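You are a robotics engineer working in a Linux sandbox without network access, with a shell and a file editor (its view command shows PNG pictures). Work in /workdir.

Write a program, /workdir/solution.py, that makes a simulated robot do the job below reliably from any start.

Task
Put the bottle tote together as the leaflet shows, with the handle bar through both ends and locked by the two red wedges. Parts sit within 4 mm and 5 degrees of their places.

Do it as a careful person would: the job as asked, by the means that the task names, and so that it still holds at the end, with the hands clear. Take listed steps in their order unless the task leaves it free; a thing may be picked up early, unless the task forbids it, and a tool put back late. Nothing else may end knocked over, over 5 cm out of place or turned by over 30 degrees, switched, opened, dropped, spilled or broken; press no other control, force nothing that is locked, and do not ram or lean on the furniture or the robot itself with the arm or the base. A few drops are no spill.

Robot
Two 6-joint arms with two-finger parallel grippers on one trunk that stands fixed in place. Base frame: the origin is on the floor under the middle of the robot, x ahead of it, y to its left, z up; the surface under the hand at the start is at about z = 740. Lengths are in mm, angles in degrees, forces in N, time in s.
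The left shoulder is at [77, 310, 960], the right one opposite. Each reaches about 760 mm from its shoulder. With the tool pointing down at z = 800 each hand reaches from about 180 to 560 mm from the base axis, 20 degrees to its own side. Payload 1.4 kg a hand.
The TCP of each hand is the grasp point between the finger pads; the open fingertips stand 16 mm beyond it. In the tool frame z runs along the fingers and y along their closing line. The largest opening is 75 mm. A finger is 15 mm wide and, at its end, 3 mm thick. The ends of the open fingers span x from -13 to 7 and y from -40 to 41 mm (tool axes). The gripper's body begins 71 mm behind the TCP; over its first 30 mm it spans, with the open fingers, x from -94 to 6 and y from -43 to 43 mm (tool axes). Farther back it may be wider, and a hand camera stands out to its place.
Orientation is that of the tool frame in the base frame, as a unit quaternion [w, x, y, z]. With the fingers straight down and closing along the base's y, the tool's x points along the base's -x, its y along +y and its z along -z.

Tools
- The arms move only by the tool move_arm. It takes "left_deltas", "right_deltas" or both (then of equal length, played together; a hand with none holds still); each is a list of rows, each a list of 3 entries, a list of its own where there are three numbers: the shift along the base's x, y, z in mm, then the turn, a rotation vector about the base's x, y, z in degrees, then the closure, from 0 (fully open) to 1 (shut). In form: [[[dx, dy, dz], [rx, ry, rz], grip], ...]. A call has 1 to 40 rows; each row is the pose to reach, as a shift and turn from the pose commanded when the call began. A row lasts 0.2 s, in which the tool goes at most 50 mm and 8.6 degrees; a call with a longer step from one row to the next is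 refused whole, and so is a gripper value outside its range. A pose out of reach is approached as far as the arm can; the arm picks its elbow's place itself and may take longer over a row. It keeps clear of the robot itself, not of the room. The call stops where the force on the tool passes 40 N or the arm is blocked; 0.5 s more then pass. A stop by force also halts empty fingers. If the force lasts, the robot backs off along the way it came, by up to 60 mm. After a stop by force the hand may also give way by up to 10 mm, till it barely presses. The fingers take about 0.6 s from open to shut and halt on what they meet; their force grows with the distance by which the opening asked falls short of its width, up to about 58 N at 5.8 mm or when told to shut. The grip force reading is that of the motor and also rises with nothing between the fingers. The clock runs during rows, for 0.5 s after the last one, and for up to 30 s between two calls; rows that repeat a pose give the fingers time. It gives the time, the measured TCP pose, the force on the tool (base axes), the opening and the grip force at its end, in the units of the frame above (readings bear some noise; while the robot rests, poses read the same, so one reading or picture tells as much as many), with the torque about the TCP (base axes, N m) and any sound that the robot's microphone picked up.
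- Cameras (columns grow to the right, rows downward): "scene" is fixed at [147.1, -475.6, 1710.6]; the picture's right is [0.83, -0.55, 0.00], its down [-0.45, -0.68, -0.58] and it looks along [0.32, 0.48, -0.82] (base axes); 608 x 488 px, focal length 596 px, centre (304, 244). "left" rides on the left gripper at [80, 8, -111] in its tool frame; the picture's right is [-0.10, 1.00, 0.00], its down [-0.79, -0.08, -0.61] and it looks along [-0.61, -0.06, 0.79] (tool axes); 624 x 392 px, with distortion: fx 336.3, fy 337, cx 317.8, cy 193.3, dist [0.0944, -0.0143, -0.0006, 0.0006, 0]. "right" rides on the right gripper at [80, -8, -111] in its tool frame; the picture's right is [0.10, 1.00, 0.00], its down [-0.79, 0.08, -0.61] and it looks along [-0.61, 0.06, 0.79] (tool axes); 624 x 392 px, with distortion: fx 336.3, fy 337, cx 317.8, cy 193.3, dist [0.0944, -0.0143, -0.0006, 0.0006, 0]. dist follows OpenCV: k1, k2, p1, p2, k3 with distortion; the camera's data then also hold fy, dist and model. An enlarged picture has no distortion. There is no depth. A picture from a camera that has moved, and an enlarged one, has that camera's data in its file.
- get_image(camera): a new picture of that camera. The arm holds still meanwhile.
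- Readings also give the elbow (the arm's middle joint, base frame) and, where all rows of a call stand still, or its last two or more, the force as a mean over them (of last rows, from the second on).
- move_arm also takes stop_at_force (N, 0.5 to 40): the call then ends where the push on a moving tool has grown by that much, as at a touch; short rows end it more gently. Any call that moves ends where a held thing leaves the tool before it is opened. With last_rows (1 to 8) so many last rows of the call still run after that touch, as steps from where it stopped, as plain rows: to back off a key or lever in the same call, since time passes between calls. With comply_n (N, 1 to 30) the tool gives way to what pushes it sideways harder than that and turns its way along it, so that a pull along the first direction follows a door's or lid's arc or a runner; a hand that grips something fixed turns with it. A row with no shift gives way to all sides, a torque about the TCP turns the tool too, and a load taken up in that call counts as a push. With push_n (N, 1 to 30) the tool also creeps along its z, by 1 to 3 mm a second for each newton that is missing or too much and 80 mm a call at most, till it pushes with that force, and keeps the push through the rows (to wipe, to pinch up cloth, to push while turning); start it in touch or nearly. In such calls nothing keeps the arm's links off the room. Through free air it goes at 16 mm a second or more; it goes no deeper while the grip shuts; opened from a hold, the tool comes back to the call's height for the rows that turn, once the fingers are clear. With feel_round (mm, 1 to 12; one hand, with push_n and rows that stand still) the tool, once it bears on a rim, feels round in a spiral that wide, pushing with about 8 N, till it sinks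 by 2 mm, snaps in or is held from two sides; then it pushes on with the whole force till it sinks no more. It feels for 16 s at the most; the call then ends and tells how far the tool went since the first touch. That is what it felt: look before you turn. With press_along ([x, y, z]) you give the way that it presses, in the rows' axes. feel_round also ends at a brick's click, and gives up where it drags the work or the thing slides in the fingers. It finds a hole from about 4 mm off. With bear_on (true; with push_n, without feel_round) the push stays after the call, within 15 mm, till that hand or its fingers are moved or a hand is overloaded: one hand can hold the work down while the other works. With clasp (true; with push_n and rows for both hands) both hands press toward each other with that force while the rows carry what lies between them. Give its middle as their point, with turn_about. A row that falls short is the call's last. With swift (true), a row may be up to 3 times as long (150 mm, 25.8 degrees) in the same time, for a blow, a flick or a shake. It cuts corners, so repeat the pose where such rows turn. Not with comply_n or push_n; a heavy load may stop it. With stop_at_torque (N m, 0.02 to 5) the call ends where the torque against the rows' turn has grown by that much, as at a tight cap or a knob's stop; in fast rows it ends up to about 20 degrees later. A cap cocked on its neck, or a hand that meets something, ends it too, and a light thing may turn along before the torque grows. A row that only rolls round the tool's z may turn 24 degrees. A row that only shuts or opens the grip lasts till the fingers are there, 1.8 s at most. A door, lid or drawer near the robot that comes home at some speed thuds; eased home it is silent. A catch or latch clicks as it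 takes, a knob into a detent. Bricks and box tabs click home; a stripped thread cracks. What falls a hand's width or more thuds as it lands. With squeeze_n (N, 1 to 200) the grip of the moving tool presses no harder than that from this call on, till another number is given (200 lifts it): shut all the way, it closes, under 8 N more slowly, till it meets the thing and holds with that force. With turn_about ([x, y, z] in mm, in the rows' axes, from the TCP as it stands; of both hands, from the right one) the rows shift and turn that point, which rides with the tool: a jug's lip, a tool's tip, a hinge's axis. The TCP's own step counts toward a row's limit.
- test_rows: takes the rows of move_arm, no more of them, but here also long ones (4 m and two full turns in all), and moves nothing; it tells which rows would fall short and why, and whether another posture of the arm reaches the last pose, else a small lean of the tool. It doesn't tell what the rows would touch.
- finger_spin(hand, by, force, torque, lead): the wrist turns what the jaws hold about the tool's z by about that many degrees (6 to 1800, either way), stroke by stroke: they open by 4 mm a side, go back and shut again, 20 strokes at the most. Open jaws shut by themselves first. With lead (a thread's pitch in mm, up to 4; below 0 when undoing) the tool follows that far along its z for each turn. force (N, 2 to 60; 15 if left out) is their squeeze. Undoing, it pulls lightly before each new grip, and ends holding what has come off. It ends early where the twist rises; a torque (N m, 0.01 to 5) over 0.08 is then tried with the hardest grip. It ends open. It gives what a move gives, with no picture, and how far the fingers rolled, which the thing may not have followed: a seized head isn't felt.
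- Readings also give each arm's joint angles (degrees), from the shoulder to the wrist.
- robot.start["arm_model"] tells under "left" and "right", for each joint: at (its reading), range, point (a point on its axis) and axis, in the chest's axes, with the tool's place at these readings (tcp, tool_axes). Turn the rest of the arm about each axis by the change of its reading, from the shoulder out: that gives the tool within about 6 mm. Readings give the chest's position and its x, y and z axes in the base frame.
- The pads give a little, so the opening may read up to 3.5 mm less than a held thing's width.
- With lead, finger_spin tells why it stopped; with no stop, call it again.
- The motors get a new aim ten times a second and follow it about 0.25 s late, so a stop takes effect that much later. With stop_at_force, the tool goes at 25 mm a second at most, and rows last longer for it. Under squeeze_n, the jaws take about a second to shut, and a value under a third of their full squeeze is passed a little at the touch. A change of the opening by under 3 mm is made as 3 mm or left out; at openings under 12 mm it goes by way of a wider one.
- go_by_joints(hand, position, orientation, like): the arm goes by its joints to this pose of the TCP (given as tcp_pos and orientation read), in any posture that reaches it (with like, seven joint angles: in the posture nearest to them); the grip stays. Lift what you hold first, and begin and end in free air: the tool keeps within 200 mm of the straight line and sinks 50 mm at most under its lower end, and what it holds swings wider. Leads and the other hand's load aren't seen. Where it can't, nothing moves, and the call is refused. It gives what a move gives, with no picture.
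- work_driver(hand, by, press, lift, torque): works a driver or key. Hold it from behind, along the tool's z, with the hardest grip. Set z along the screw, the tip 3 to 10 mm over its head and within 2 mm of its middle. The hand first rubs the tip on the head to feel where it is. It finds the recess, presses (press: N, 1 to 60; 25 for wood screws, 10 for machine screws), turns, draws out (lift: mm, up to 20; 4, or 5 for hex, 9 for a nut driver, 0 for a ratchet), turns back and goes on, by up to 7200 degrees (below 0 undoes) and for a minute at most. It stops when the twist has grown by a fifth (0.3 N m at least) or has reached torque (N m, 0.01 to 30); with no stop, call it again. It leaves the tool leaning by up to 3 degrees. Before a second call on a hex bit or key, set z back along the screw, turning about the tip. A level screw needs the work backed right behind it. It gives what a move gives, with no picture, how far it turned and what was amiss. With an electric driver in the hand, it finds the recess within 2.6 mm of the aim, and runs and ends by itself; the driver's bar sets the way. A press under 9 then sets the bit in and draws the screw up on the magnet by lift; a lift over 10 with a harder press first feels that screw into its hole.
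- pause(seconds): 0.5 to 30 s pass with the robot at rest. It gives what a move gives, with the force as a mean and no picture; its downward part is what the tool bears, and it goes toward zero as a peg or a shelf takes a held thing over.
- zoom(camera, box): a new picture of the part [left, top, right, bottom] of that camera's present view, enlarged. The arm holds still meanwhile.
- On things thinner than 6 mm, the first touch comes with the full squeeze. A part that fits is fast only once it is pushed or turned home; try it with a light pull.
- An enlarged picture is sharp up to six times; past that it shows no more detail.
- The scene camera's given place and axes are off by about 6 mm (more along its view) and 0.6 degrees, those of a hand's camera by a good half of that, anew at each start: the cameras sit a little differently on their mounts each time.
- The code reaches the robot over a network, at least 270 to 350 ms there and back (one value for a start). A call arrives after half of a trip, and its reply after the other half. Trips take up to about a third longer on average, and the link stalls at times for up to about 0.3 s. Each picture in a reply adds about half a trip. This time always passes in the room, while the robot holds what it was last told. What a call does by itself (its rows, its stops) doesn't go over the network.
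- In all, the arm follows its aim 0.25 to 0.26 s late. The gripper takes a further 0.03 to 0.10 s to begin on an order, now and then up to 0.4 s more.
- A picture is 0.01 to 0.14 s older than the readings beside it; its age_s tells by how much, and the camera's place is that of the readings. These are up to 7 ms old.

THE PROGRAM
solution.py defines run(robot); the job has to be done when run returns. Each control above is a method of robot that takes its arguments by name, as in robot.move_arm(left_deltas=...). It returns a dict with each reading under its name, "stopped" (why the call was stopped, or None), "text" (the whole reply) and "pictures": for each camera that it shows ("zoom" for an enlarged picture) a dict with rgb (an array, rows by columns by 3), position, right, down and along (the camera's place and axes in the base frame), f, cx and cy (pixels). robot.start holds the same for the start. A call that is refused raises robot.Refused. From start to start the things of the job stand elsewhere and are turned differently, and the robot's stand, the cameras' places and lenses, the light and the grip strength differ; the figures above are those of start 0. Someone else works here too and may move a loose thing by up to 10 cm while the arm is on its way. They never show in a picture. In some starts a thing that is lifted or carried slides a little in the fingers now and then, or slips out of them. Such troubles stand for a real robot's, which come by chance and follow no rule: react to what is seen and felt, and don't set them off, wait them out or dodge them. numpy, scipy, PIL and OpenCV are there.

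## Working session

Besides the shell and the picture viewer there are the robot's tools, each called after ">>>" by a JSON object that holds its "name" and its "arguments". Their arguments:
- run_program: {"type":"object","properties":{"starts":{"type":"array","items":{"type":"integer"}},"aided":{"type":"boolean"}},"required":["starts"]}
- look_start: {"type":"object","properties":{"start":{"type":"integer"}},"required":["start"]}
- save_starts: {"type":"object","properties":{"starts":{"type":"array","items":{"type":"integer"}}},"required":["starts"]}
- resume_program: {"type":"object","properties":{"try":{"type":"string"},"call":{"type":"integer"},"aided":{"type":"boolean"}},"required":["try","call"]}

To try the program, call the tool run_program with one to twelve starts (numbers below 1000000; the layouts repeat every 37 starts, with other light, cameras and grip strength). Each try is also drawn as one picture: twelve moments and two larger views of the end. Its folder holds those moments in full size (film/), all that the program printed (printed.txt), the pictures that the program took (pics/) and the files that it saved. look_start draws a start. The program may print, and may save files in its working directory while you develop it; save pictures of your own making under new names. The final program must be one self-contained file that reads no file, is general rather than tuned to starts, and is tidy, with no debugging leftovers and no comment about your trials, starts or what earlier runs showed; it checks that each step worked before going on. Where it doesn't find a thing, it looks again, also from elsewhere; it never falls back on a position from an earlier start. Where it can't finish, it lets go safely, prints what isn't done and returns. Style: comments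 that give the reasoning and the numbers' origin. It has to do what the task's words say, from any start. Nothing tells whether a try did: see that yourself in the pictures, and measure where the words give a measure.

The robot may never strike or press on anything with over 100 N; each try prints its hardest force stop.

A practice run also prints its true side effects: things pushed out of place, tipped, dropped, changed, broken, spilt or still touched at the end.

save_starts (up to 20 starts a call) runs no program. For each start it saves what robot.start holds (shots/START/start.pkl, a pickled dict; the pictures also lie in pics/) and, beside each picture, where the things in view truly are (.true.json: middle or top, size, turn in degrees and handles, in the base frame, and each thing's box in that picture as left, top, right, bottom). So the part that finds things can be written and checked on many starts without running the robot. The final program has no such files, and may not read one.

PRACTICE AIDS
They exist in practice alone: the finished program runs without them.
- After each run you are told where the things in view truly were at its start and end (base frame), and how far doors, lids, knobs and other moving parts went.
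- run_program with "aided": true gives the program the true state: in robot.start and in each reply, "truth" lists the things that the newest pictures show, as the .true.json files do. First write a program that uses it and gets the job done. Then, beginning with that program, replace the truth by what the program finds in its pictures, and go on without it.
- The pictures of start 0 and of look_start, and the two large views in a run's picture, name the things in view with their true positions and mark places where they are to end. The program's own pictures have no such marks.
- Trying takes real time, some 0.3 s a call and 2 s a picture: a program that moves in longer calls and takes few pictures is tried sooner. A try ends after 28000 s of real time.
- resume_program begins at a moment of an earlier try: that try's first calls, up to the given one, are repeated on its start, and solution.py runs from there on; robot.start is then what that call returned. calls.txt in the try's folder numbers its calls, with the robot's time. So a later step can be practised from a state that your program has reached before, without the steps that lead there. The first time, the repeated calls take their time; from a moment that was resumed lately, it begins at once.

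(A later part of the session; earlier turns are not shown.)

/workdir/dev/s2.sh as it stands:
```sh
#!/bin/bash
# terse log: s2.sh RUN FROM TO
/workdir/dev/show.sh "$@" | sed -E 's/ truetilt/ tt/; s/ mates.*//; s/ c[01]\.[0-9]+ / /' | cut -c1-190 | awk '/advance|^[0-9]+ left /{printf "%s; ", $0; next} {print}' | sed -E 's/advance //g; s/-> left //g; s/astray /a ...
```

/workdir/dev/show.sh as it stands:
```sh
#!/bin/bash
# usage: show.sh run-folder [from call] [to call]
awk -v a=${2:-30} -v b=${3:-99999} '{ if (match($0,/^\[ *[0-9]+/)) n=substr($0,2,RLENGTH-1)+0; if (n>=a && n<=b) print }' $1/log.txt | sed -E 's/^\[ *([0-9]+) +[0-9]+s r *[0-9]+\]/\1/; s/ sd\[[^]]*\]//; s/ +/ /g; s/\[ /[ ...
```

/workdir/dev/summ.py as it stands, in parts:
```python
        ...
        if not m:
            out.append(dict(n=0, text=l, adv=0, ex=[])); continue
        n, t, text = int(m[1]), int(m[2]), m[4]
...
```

```bash
cd /workdir; sed -i "s/out.append(dict(n=0, text=l, adv=0, ex=\[\])); continue/continue/" dev/summ.py; python3 dev/summ.py runs/017_start{3,4,7,10,11} | cut -c1-330; grep -h '!!' runs/017*/log.txt | cut -c1-260
```

```text
== runs/017_start3
   26 spot rail 2 True 13 [ 96.3 -271.3 19.8] yaw -91.0 up [-0.2 -0.1] ERR [ 0.3 -0.3 -0.2] yaw -0.0 truetilt 0
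   26 end TAKE l c1.8 | 36 end PUT l c1.9 adv4 | 
   66 end TAKE l c1.8 | 77 end PUT l c1.9 adv3 | 
   105 long divider TAKE r c1.8 | 116 long divider PASS l c1.0 | 130 long divider PASS r c1.0 | 143 long divider PASS l c5.2 | 156 long divider PUT l c5.0 adv4 {196:spot long divider True 3 [ 0} | 
   196 short divider TAKE l c1.8 | 206 short divider PUT l c2.0 adv7 | 
   247 rail TAKE r c5.6 | 256 rail PUT r c13.1 adv5 {293:spot rail 1 True 2 [69.8 -0.} | 
   293 rail TAKE r c4.4 | 302 rail PUT r c2.7 adv6 {312:FOLLOWED short divider [ 1.1; 312:FOLLOWED rail 1 [70.2 -0.5 7} | 
   338 handle bar TAKE r c12.1 | 347 handle bar PUT r c6.7 adv14 {364:FOLLOWED near end [ 0.9 -91.; 381:FOLLOWED short divider [ 1.5; 390:distrust left 1.5; 391:FOLLOWED near end [ 1.2 -92.; 391:FOLLOWED far end [ 0.9 96. 1; 395:distrust left 1.5; 396:FOLLOWED far end [ 1. 93.9 1...} | 
   433 wedge TAKE l c2.0 | 444 wedge PUT l c1.4 adv4 | 
   474 wedge TAKE l c1.6 | 483 wedge PUT l c1.8 adv3 | 514 END 1012s real 1391 | 
== runs/017_start4
   28 spot rail 2 True 13 [ 91.4 -301.3 19.7] yaw 110.3 up [-0.5 -0.2] ERR [ 0.4 -0.3 -0.3] yaw 0.3 truetilt 0
   28 end TAKE l c2.1 | 36 end PUT l c2.1 adv5 {46:distrust left 1.5} | 
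   67 end TAKE l c2.0 | 76 end PUT l c1.9 adv4 | 
   101 long divider TAKE r c3.4 {111:!! stopped in row 4 (right hand): the held thing left the tool; the commanded pose is now ; 111:PRINT the part slipped out of the fingers; 115:spot long divider True 2 [ 3} | 
   115 long divider TAKE r c3.1 | 125 long divider PUT r c4.7 adv1 {136:PRINT the long divider can't be made out in the hand} | 136 long divider PUT r c5.0 adv1 {148:PRINT the long divider can't be made out in the hand} | 148 long divider PUT r c5.0 adv1 {158:PRINT the long divider can't be made out in the hand} | 158 long divid
   204 short divider TAKE l c1.9 | 213 short divider PUT l c2.0 adv5 | 
   252 rail TAKE r c1.9 | 261 rail PUT r c9.3 adv35 {340:spot rail 2 False 2 [71.7 0.; 342:spot rail 2 True 3 [69.4 0.9} | 
   342 rail TAKE r c2.3 | 351 rail PUT r c1.7 adv5 | 
   383 handle bar TAKE r c9.7 | 394 handle bar PUT r c6.8 adv18 {409:distrust left 1.5; 410:FOLLOWED far end [ 0.7 -92.2; 433:FOLLOWED far end [ 0.1 -92.6; 433:FOLLOWED near end [ 0.6 95.6; 437:distrust left 1.5; 438:FOLLOWED far end [ 0.1 -91.9; 438:FOLLOWED near end [ 0.6 96.9...} | 
   472 wedge TAKE l c2.1 | 483 wedge PUT l c1.4 adv4 | 
   513 wedge TAKE l c1.7 | 523 wedge PUT l c1.8 adv4 | 555 END 1073s real 1446 | 
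== runs/017_start7
   30 end TAKE l c2.1 | 40 end PUT l c1.9 adv5 | 
   71 end TAKE l c2.1 | 83 end PUT l c1.9 adv4 | 
   112 long divider TAKE r c2.8 | 121 long divider PUT r c3.4 adv5 | 
   148 short divider TAKE l c1.9 | 158 short divider PUT l c2.0 adv6 | 
   191 rail TAKE r c2.6 | 200 rail PUT r c4.6 adv8 | 
   235 rail TAKE r c2.3 | 244 rail PUT r c1.7 adv6 | 
   277 handle bar TAKE r c7.9 | 288 handle bar PUT r c5.6 adv12 {302:distrust left 1.5; 303:FOLLOWED far end [ 0.7 -92.4; 317:FOLLOWED short divider [ 0.1; 320:distrust left 1.5; 321:FOLLOWED far end [ 0.5 -91.5; 321:FOLLOWED near end [ 0.8 95.6; 325:FOLLOWED near end [ 0.9 97.3...} | 
   344 wedge TAKE l c2.1 | 354 wedge PUT l c1.4 adv4 | 
   380 wedge TAKE l c1.7 | 390 wedge PUT l c1.8 adv3 | 416 END 812s real 1069 | 
== runs/017_start10
   32 spot rail 2 True 13 [ 94.4 -273. 19.7] yaw 99.7 up [-0.4 -0. ] ERR [ 0.4 0. -0.3] yaw -0.3 truetilt 0
   32 end TAKE l c2.0 | 42 end PUT l c1.9 adv3 | 
   70 end TAKE l c2.1 | 81 end PUT l c2.0 adv3 | 
   110 long divider TAKE r c3.3 | 121 long divider PUT r c6.4 adv4 {131:FOLLOWED near end [ 0.7 -94.} | 
   149 short divider TAKE l c1.8 | 160 short divider PUT l c2.1 adv5 | 
   199 rail TAKE r c4.8 | 208 rail PUT r c5.9 adv7 {239:PRINT the rail can't be made out in the hand} | 239 rail PUT r c6.3 adv5 | 
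   272 rail TAKE r c2.3 | 282 rail PUT r c1.9 adv6 {314:FOLLOWED rail 1 [70.2 0.5 77} | 
   314 handle bar TAKE r c7.8 | 324 handle bar PUT r c5.4 adv10 | 
   374 wedge TAKE l c1.9 | 384 wedge PUT l c1.5 adv4 | 
   411 wedge TAKE l c1.6 | 421 wedge PUT l c1.8 adv3 | 452 END 927s real 1225 | 
== runs/017_start11
   29 spot rail 1 True 13 [ 119.1 -339.1 20. ] yaw -97.5 up [-0.3 -0.2] ERR [ 0.1 -0.1 0. ] yaw 0.5 truetilt 0
   29 spot rail 2 True 13 [-114.5 -183.1 18.9] yaw 160.3 up [-7.3 0.2] ERR [ 0.5 -0.1 -0.1] yaw 0.3 truetilt 7
   29 end TAKE l c2.1 | 38 end PUT l c2.1 adv4 | 
   63 end TAKE l c2.0 | 72 end PUT l c1.9 adv4 | 
   97 long divider TAKE r c2.8 | 108 long divider PUT r c3.5 adv5 | 
   141 short divider TAKE l c1.9 | 151 short divider PUT l c2.0 adv6 | 
   191 rail TAKE r c2.4 | 201 rail PUT r c5.7 adv7 {210:FOLLOWED short divider [-1.4} | 
   229 rail TAKE r c2.9 | 238 rail PUT r c1.8 adv6 {257:FOLLOWED short divider [-0.1; 270:FOLLOWED long divider [ 1. 0} | 
   270 handle bar TAKE r c8.1 | 280 handle bar PUT r c5.4 adv18 {294:distrust left 1.5; 295:FOLLOWED far end [ 0.2 -92.1; 301:FOLLOWED far end [ 0.5 -94.7; 308:distrust left 1.5; 309:FOLLOWED far end [ 0.4 -92.5; 309:FOLLOWED near end [ 0.5 95.5; 313:FOLLOWED near end [ 0.6 93.9...} | 
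   344 wedge TAKE l c2.1 | 355 wedge PUT l c1.4 adv4 | 
   384 wedge TAKE l c1.7 | 394 wedge PUT l c1.8 adv3 | 424 END 870s real 1138 | 
[203   426s r  521]   !! stopped in row 4 (right hand): the held thing left the tool; the commanded pose is now the measured one clock: 425.7 | left_tcp_pos: [183.5, 530.2, 1041.8] | left_orientation: [0.074, -0.511, 0.855, 0.044] | left_force: [-0.1, -0.1, 0.
[111   265s r  307]   !! stopped in row 4 (right hand): the held thing left the tool; the commanded pose is now the measured one clock: 264.7 | left_tcp_pos: [182.8, 532.4, 1039.4] | left_orientation: [0.074, -0.512, 0.855, 0.046] | left_force: [-0.7, -0.2, 0.
[373   788s r 1040]   !! stopped in row 11 (left hand): the held thing left the tool; the commanded pose is now the measured one clock: 788.1 | left_tcp_pos: [562.8, 199.6, 1027.6] | left_orientation: [0.629, -0.124, 0.748, -0.172] | left_force: [0.1, 1.0, -1.
[309   697s r  939]   !! stopped in row 14 (right hand): the held thing left the tool; the commanded pose is now the measured one clock: 697.0 | left_tcp_pos: [181.5, 530.3, 1040.0] | left_orientation: [0.074, -0.512, 0.855, 0.042] | left_force: [-0.2, -0.1, -
```

```bash
cd /workdir && dev/s2.sh runs/017_start1 186 275 | cut -c1-420
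```

```text
186 l:200/0.89 r:118/0.94 s:131/0.98 | short divider 84/0.95 [0.2 0.7 52.1] yaw 0.1 up [-0.1 -0.3] ERR [0.2 0.7 0.1] yaw 0.1 tt 0
186 left 0.2 a0.5; 193 l:280/0.91 r:151/0.92 s:162/0.99 | short divider 101/0.89 [0.2 0.6 52. ] yaw 0.0 up [-0.1 0.2] ERR [0.2 0.6 -0. ] yaw 0.0 tt 0
193 rail TAKE right rail 2 cost 2.7 act 0.0 at [-15. 0. 42.] z [-0.64, -0.0, -0.77] x [0.8 0. -0.6] open 32 back 60.0
197 r:215/0.93 s:204/0.89 | rail 2 44/0.94 [-24.8 -278.9 20.3] yaw -90.2 up [-0.3 0.2] ERR [0.2 1.1 0.3] yaw -0.2 tt 0
202 gripped 9.3 of 10.0 lag [-0. 0. -0.3 0.2 0.1 -0.2]
203 !! stopped in row 4 (right hand): the held thing left the tool; the commanded pose is now the measured one clock: 425.7 | left_tcp_pos: [183.5, 530.2, 1041.8] | left_orientation: [0.074,
203 PRINT the part slipped out of the fingers
205 r:131/0.69
208 l:117/0.75
209 spot rail 2 True 3 [-24.9 -279. 20. ] yaw -90.6 up [0.6 0. ] ERR [0.1 -0. -0. ] yaw 0.4 tt 0
209 rail TAKE right rail 2 cost 4.9 act 0.0 at [117. 0. 32.] z [-0.34, -0.0, -0.94] x [-0.9 0. 0.3] open 32 back 60.0
215 r:181/0.99 s:134/0.88 | rail 2 61/1.00 [-24.8 -279.2 20.1] yaw -90.6 up [0. 0.] ERR [0.2 -0.2 0.1] yaw 0.4 tt 0
219 gripped 9.3 of 10.0 lag [0. -0. -0.2 0.2 -0.1 -0. ]
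220 rail PUT right rail 2 cost 5.9 act 0.0 at [117. 0. 32.] z [-0.34, 0.0, -0.94] x [-0.9 -0. 0.3] open 19 back 60.0
223 watcher [-166.7 -2.6 283.5]
227 r:179/0.85 l:330/0.73 s:185/0.79 | rail 2 66/0.41 [65.5 -1.9 131. ] yaw -89.8 up [0.7 1.2] ERR [0.5 0.1 11. ] yaw 0.2 tt 1
227 left 55.4 a3.9; 228 [45] 49.7 a1.2; 231 r:161/0.79 l:138/0.69 s:177/0.78 | rail 2 52/0.38 [68.4 1.3 126.5] yaw -90.2 up [-0.4 -0.2] ERR [0.4 0.3 11.5] yaw -0.2 tt 1
234 r:169/0.84 l:179/0.95 s:217/0.95 | rail 2 129/0.96 [69. 0.3 115. ] yaw -90.3 up [-1.3 -0.1] ERR [1. -0.7 0. ] yaw -0.3 tt 1
234 left 37.3 a1.4; 235 [25] 21.8 a1.0; 238 r:175/0.83 l:171/0.97 s:209/0.96 | rail 2 128/0.98 [67.8 0.1 99.8] yaw -90.3 up [0. 0.] ERR [0.8 -0.9 -0.2] yaw -0.3 tt 1
238 left 21.8 a1.0; 239 [22 14] 17.2 a1.1; 242 FOLLOWED far end [-0. -92.8 103.7] yaw -0.1 up [-0.2 0.9] ERR [-0. 0.2 -0.3] yaw -0.1 tt 1
242 r:157/0.80 l:164/0.95 s:199/0.93 | rail 2 112/0.95 [68.7 0.3 94.1] yaw -90.0 up [-0.2 -0.4] ERR [0.7 -0.7 0.1] yaw -0.0 tt 1
242 left 17.0 a0.8; 243 [-3] -0.2 a0.6; 246 r:154/0.87 l:160/0.96 s:197/0.93 | rail 2 102/0.96 [69. 0.8 78. ] yaw -90.1 up [-0.2 -0.2] ERR [1. -0.2 0. ] yaw -0.1 tt 1
249 r:154/0.87 l:159/0.95 s:197/0.93 | rail 2 103/0.95 [69. 1.2 78.1] yaw -90.0 up [-0.2 -0.2] ERR [1. 0.2 0.1] yaw -0.0 tt 1
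249 left 0.6 a1.1; 255 r:184/0.89 l:160/0.95 s:196/0.93 | rail 2 96/0.96 [69. 1.1 78. ] yaw -90.0 up [-0.8 -0.4] ERR [1. 1.1 -0. ] yaw -0.0 tt 0
259 FOLLOWED far end [-0.2 -94.2 103.6] yaw 0.5 up [-0.1 -0. ] ERR [-0.2 -0.2 -0.4] yaw 0.5 tt 0
259 r:163/0.85
261 spot rail 2 False 2 [69. 1.1 78. ] yaw -90.0 up [-0.8 -0.4] ERR [1. 1.1 -0. ] yaw -0.0 tt 0
263 r:91/0.78
266 l:79/0.64
267 spot rail 2 False 5 [69. 1.1 78. ] yaw -90.0 up [-0.8 -0.4] ERR [1. 1.1 -0. ] yaw -0.0 tt 0
271 r:149/0.79
274 l:142/0.72
275 spot rail 2 False 8 [69. 1.1 78. ] yaw -90.0 up [-0.8 -0.4] ERR [1. 1.1 -0. ] yaw -0.0 tt 0
```

```bash
cd /workdir && wc -l src/*.py && cat src/00*.py src/10_geom.py src/15_kit.py
```

```text
   241 src/10_geom.py
    55 src/15_kit.py
   312 src/20_vision.py
   112 src/25_search.py
    74 src/30_kin.py
   176 src/40_arm.py
   115 src/45_jobs.py
   355 src/50_plan.py
   297 src/60_eyes.py
   368 src/70_work.py
  2105 total
import copy
from collections import Counter
from contextlib import contextmanager
from functools import cached_property

import cv2
import numpy as np
from numpy.linalg import inv
from scipy.linalg import block_diag
from scipy.sparse.csgraph import dijkstra
from scipy.spatial import ConvexHull
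from scipy.spatial.transform import Rotation

# ---------------------------------------------------------------------------
# Poses and solids.  Lengths in mm, angles in degrees, poses as 4 x 4 matrices.
# ---------------------------------------------------------------------------

X, Y, Z = np.eye(3)
RANDOM = np.random.default_rng(0)


def unit(v):
    return v / np.maximum(np.linalg.norm(v, axis=-1, keepdims=True), 1e-12)


def pose(at=(0, 0, 0), turn=(0, 0, 0)):
    """A pose from a position and a rotation vector or matrix."""
    T = np.eye(4)
    turn = np.asarray(turn, float)
    T[:3, :3] = turn if turn.ndim == 2 else Rotation.from_rotvec(turn, degrees=True).as_matrix()
    T[:3, 3] = at
    return T


def apply(T, points):
    return np.asarray(points, float) @ T[:3, :3].T + T[:3, 3]


def turn_of(T):
    return Rotation.from_matrix(T[:3, :3]).as_rotvec(degrees=True)


def moved(T, step, pivot=None):
    """T shifted by step[:3] and turned by step[3:] about pivot (its own origin by default)."""
    pivot = T[:3, 3] if pivot is None else np.asarray(pivot, float)
    return pose(pivot + step[:3], step[3:]) @ pose(-pivot) @ T


def shifted(T, by):
    return pose(by) @ T


def step_between(A, B, pivot=None):
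    """The step for which moved(A, step, pivot) is B."""
    pivot = A[:3, 3] if pivot is None else np.asarray(pivot, float)
    D = B @ inv(A)
    return np.r_[apply(D, pivot) - pivot, turn_of(D)]


def between(A, B, count):
    """count evenly spaced poses on the straight way from A to B, B being the last."""
    step = step_between(A, B)
    return [moved(A, step * (k + 1) / count) for k in range(count)]


def box(xs, ys, zs):
    return np.array([(x, y, z) for x in xs for y in ys for z in zs], float)


def slab(outline, thickness):
    """A convex outline in the x-z plane, made into a plate."""
    return np.array([(x, y, z) for x, z in outline for y in (-thickness / 2, thickness / 2)], float)


def both(*pieces, flip=(-1, 1, 1)):
    """The pieces and their mirror images."""
    return list(pieces) + [piece * flip for piece in pieces]


class Solid:
    """A union of convex pieces, each given by its corners, all of one material."""

    def __init__(self, pieces, material, outlined=True):
        self.pieces, self.material = pieces, material
        self.corners = np.vstack(pieces)
        self.centre = (self.corners.min(0) + self.corners.max(0)) / 2
        self.size = np.ptp(self.corners, axis=0)
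        self.radius = np.linalg.norm(self.corners - self.centre, axis=1).max()
        faces = [np.unique(ConvexHull(piece).equations.round(6), axis=0) for piece in pieces]
        # Distances are reckoned from planes; those of a box around each piece keep them fair beyond sharp edges.
        boxes = [np.c_[np.r_[np.eye(3), -np.eye(3)], np.r_[-piece.max(0), piece.min(0)]].round(6) for piece in pieces]
        planes = [np.unique(np.vstack(pair) + 0.0, axis=0) for pair in zip(faces, boxes)]
        most = max(map(len, planes))
        self.planes = np.array([np.vstack([p] + [p[:1]] * (most - len(p))) for p in planes])
        lines = [line for piece, f in zip(pieces, faces) for line in self._hull_edges(piece, f)]
        self.skin = np.unique(np.vstack([np.linspace(a, b, 2 + int(np.linalg.norm(b - a) / 9))
                                         for a, b, _ in lines]).round(1), axis=0)
        filling = self.centre + self.size * (RANDOM.random((3000, 3)) - 0.5)
        self.filling = filling[self.distance(filling) < -0.5]
        self.weight = self.size.prod() * len(self.filling) / len(filling) * 6e-6  # N, as wood of 0.6 g/cm3
        edges = [run for line in lines for run in self._creases(*line)] if outlined else []
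        edges = np.unique(np.reshape(edges, (-1, 3, 3)).round(2), axis=0)
        self.edges, self.mitres = edges[:, :2], edges[:, 2]

    @staticmethod
    def _hull_edges(piece, faces):
        """Each edge's two ends and its mitre: how the edge would shift if both of its faces moved out by 1."""
        on = np.abs(piece @ faces[:, :3].T + faces[:, 3]) < 0.01
        piece, on = piece[on.sum(1) >= 3], on[on.sum(1) >= 3]
        return [[*sorted((piece[i], piece[j]), key=tuple), np.linalg.pinv(faces[on[i] & on[j], :3], 1e-3).sum(1)]
                for i in range(len(piece)) for j in range(i)
                if (on[i] & on[j]).sum() >= 2 and np.abs(piece[i] - piece[j]).max() > 0.01]

    def _creases(self, a, b, mitre):
        """The stretches of a piece's edge that are edges of the whole solid, not seams in a face."""
        along = unit(b - a)
        u = unit(np.cross(along, (0.3, 0.5, 0.8)))
        angles = np.arange(24)[:, None] * np.pi / 12
        ring = 0.1 * (np.cos(angles) * u + np.sin(angles) * np.cross(along, u))
        stops = np.linspace(a, b, 2 + min(int(np.linalg.norm(b - a) * 2), 230))
        inside = (self.distance(((stops[1:] + stops[:-1]) / 2)[:, None] + ring) < 1e-4).sum(1)
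        bounds = np.flatnonzero(np.diff(np.r_[0, ~np.isin(inside, (12, 24)), 0])).reshape(-1, 2)
        return [[*stops[run], mitre * (inside[run.sum() // 2] < 12)]  # a hollow edge has no mitre
                for run in bounds if np.linalg.norm(np.diff(stops[run], axis=0)) > 2]

    def distance(self, points):
        """How far points lie outside (at the least); negative inside."""
        heights = self.planes[..., :3] @ points.reshape(-1, 3).T + self.planes[..., 3:]
        return heights.max(1).min(0).reshape(points.shape[:-1])

    def hit(self, origin, rays):
        """For each ray, the multiple of it at which it enters the solid, and the normal there."""
        normals = self.planes[..., :3]
        slope = (rays @ normals.reshape(-1, 3).T).reshape(len(rays), *normals.shape[:2]) + 1e-12
        reach = -(normals @ origin + self.planes[..., 3]) / slope
        entries = np.where(slope < 0, reach, -np.inf)
        enter, leave = entries.max(2), np.where(slope > 0, reach, np.inf).min(2)
        enter[(enter >= leave) | (enter <= 0)] = np.inf
        each, piece = np.arange(len(rays)), enter.argmin(1)
        return enter[each, piece], normals[piece, entries[each, piece].argmax(1)]


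class Frame:
    """A pose in the world that may ride on another frame, as a held part rides on a hand."""

    def __init__(self, T=np.eye(4), parent=None, pivot=(0, 0, 0)):
        self.parent, self.local, self.pivot = parent, T, np.asarray(pivot, float)

    @property
    def T(self):
        return self.local if self.parent is None else self.parent.T @ self.local

    @T.setter
    def T(self, T):
        self.local = T if self.parent is None else inv(self.parent.T) @ T

    @property
    def centre(self):
        return apply(self.T, self.pivot)

    def ride_on(self, parent):
        T = self.T
        self.parent = parent
        self.T = T

    def rides_on(self, other):
        return self is other or (self.parent is not None and self.parent.rides_on(other))


class Body(Frame):
    """A solid somewhere in the world."""

    def __init__(self, name, solid, T=np.eye(4), parent=None):
        super().__init__(T, parent, solid.centre)
        self.name, self.solid = name, solid
        self.lost = False  # whether its pose is in doubt, so that it has to be looked for


def cast(origin, rays, bodies):
    """What each ray meets first: depth, index of the body (-1: none) and normal."""
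    depth, which, normal = np.full(len(rays), np.inf), np.full(len(rays), -1), np.zeros((len(rays), 3))
    directions = unit(rays)
    for index, body in enumerate(bodies):
        T = body.T
        to_body = apply(T, body.solid.centre) - origin
        near = np.flatnonzero(to_body @ to_body - (directions @ to_body) ** 2 < body.solid.radius ** 2)
        if len(near):
            reach, facing = body.solid.hit((origin - T[:3, 3]) @ T[:3, :3], rays[near] @ T[:3, :3])
            first = reach < depth[near]
            near = near[first]
            depth[near], which[near], normal[near] = reach[first], index, facing[first] @ T[:3, :3].T
    return depth, which, normal


class Obstacles:
    """Solids at fixed poses, laid out for quick tests of how far other solids stay from them."""

    def __init__(self, placed):
        self.placed = placed
        most = max(solid.planes.shape[1] for solid, _ in placed)
        self.planes = np.concatenate([np.pad(solid.planes, ((0, 0), (0, most - solid.planes.shape[1]), (0, 0)), "edge")
                                      @ inv(T) for solid, T in placed])
        pieces = [apply(T, piece) for solid, T in placed for piece in solid.pieces]
        self.low, self.high = np.array([p.min(0) for p in pieces]), np.array([p.max(0) for p in pieces])
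        self.skin = np.vstack([apply(T, solid.skin) for solid, T in placed]).T.copy()

    def gap(self, placed, enough):
        """The least distance of the placed solids from these, counted no farther than enough."""
        least = enough
        for solid, T in placed:
            corners = apply(T, solid.corners)
            low, high = corners.min(0) - least, corners.max(0) + least
            planes = self.planes[((self.low < high) & (self.high > low)).all(1)]
            if len(planes):
                planes = planes @ T
                least = min(least, (planes[..., :3] @ solid.skin.T + planes[..., 3:]).max(1).min())
                near = self.skin[:, ((self.skin > low[:, None]) & (self.skin < high[:, None])).all(0)]
                if near.size:
                    least = min(least, solid.distance((near.T - T[:3, 3]) @ T[:3, :3]).min())
            if least < -3:
                break
        return least

    CELL, CORNER, CELLS = 3, np.array([-330, -600, -18]), np.array([250, 400, 100])  # a grid over the table

    @cached_property
    def _grid(self):
        grid = np.zeros(self.CELLS, bool)
        for planes, low, high in zip(self.planes, self.low, self.high):
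            low, high = (np.clip(np.ceil((end - self.CORNER) / self.CELL), 0, self.CELLS).astype(int) for end in (low, high))
            cells = tuple(map(slice, low, high))
            x, y, z = (start + self.CELL * index for start, index in zip(self.CORNER, np.ogrid[cells]))
            grid[cells] |= np.all([a * x + b * y + c * z + d < 0 for a, b, c, d in planes], axis=0)
        return grid

    def contain(self, points):
        """A rough test for a great many points at once."""
        cells = np.clip(np.round((points - self.CORNER) / self.CELL), 0, self.CELLS - 1).astype(int)
        return self._grid[cells[..., 0], cells[..., 1], cells[..., 2]]


# ---------------------------------------------------------------------------
# The kit, measured in enlarged pictures.  A part's x runs along it, its y
# through its thickness, and its origin is the middle of its lower edge.  The
# world's origin is on the board under the middle of the tote's floor, with
# axes like the robot's.  Every joint has 1.5 mm of play.
# ---------------------------------------------------------------------------

END = Solid([box((-55, 55), (-6, 6), (0, 8)), box((-85, 85), (-6, 6), (8, 68)),
             box((-62.25, 62.25), (-6, 6), (68, 88)), slab([(-50, 88), (50, 88), (28, 150), (-28, 150)], 12),
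             slab([(-28, 174), (28, 174), (28, 179), (20, 187), (-20, 187), (-28, 179)], 12)]
            + both(box((73.75, 85), (-6, 6), (68, 88)), box((11, 28), (-6, 6), (150, 174))), "cherry")
LONG = Solid([box((-87, 87), (-4, 4), (0, 41))] + both(box((4.75, 87), (-4, 4), (41, 76))), "pine")
SHORT = Solid([box((-61.5, 61.5), (-4, 4), (34, 68))] + both(box((4.75, 61.5), (-4, 4), (0, 34))), "pine")
RAIL = Solid([box((-115, 115), (-5, 5), (20, 40)), box((-87.25, 87.25), (-5, 5), (0, 20))]
             + both(box((100.75, 115), (-5, 5), (0, 20))), "walnut")
BAR = Solid([box((-100, 100), (-10, 10), (0, 22))]
            + both(np.vstack([box((113.5, 125), (-10, 10), (0, 22)), box((128,), (-7, 7), (3, 19))]),
                   *both(box((100, 113.5), (4.25, 10), (0, 22)), flip=(1, -1, 1))), "pine")
WEDGE = Solid([slab([(-11, 30), (11, 30), (11, 60), (7, 64), (-7, 64), (-11, 60)], 12),
               box((-3.5, 3.5), (-6, 6), (0, 30))], "red")

FLOOR = Solid([box((-85, 85), (-115, 115), (0, 10))]
              + both(box((-55.75, 55.75), (100.75, 115), (10, 18)), flip=(1, -1, 1))
              + both(box((55.75, 85), (-115, 115), (10, 18)), box((4.75, 55.75), (-87.25, 87.25), (10, 18))), "cherry")
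BOARD = Solid([box((-105, 195), (-420, 420), (-15, 0))], "board")
TABLE = Solid([box((-330, 430), (-600, 600), (-45, -15))], "table", outlined=False)
# The leaflet's stand and the scrap pan behind the board, drawn large enough to hold them wherever they stand.
PROPS = Solid([np.vstack([box((220, 400), (-135, 355), (-15,)), box((355, 400), (-135, 355), (265,))]),
               box((210, 320), (-345, -195), (-15, 16))], None, outlined=False)

ALONG_Y = (0, 0, -90)
STORED = {"far end": (END, pose((-15, 255, 0))), "near end": (END, pose((-15, 320, 0))),
          "long divider": (LONG, pose((30, -280, 0), ALONG_Y)), "short divider": (SHORT, pose((-25, 190, 0))),
          "rail 1": (RAIL, pose((-80, -280, 0), ALONG_Y)), "rail 2": (RAIL, pose((-25, -280, 0), ALONG_Y)),
          "bar": (BAR, pose((165, -280, 12), ALONG_Y)),
          "wedge 1": (WEDGE, pose((-70, 385, 3))), "wedge 2": (WEDGE, pose((0, 385, 3)))}


def holder(name):
    """The two strips between which a plate stands."""
    solid, T = STORED[name]
    inner = solid.size[1] / 2 + 1
    return [apply(T, strip) for strip in both(box((-45, 45), (inner, inner + 10), (0, 18)), flip=(1, -1, 1))]


HOLDERS = Solid([strip for name in list(STORED)[:6] for strip in holder(name)]
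                + both(box((86, 101), (-60, 60), (0, 12))) + both(box((-50, 50), (116, 131), (0, 12)), flip=(1, -1, 1))
                + [box((143, 187), (y - 6, y + 6), (0, 12)) for y in (-210, -350)]
                + [box((-95, 25), (367, 403), (0, 33))], "oak")



THINNEST = 3.5  # the dividers are 8 mm thick and the opening may read 3.5 mm less: below this the hand is empty

cat: 'src/00*.py': No such file or directory
```

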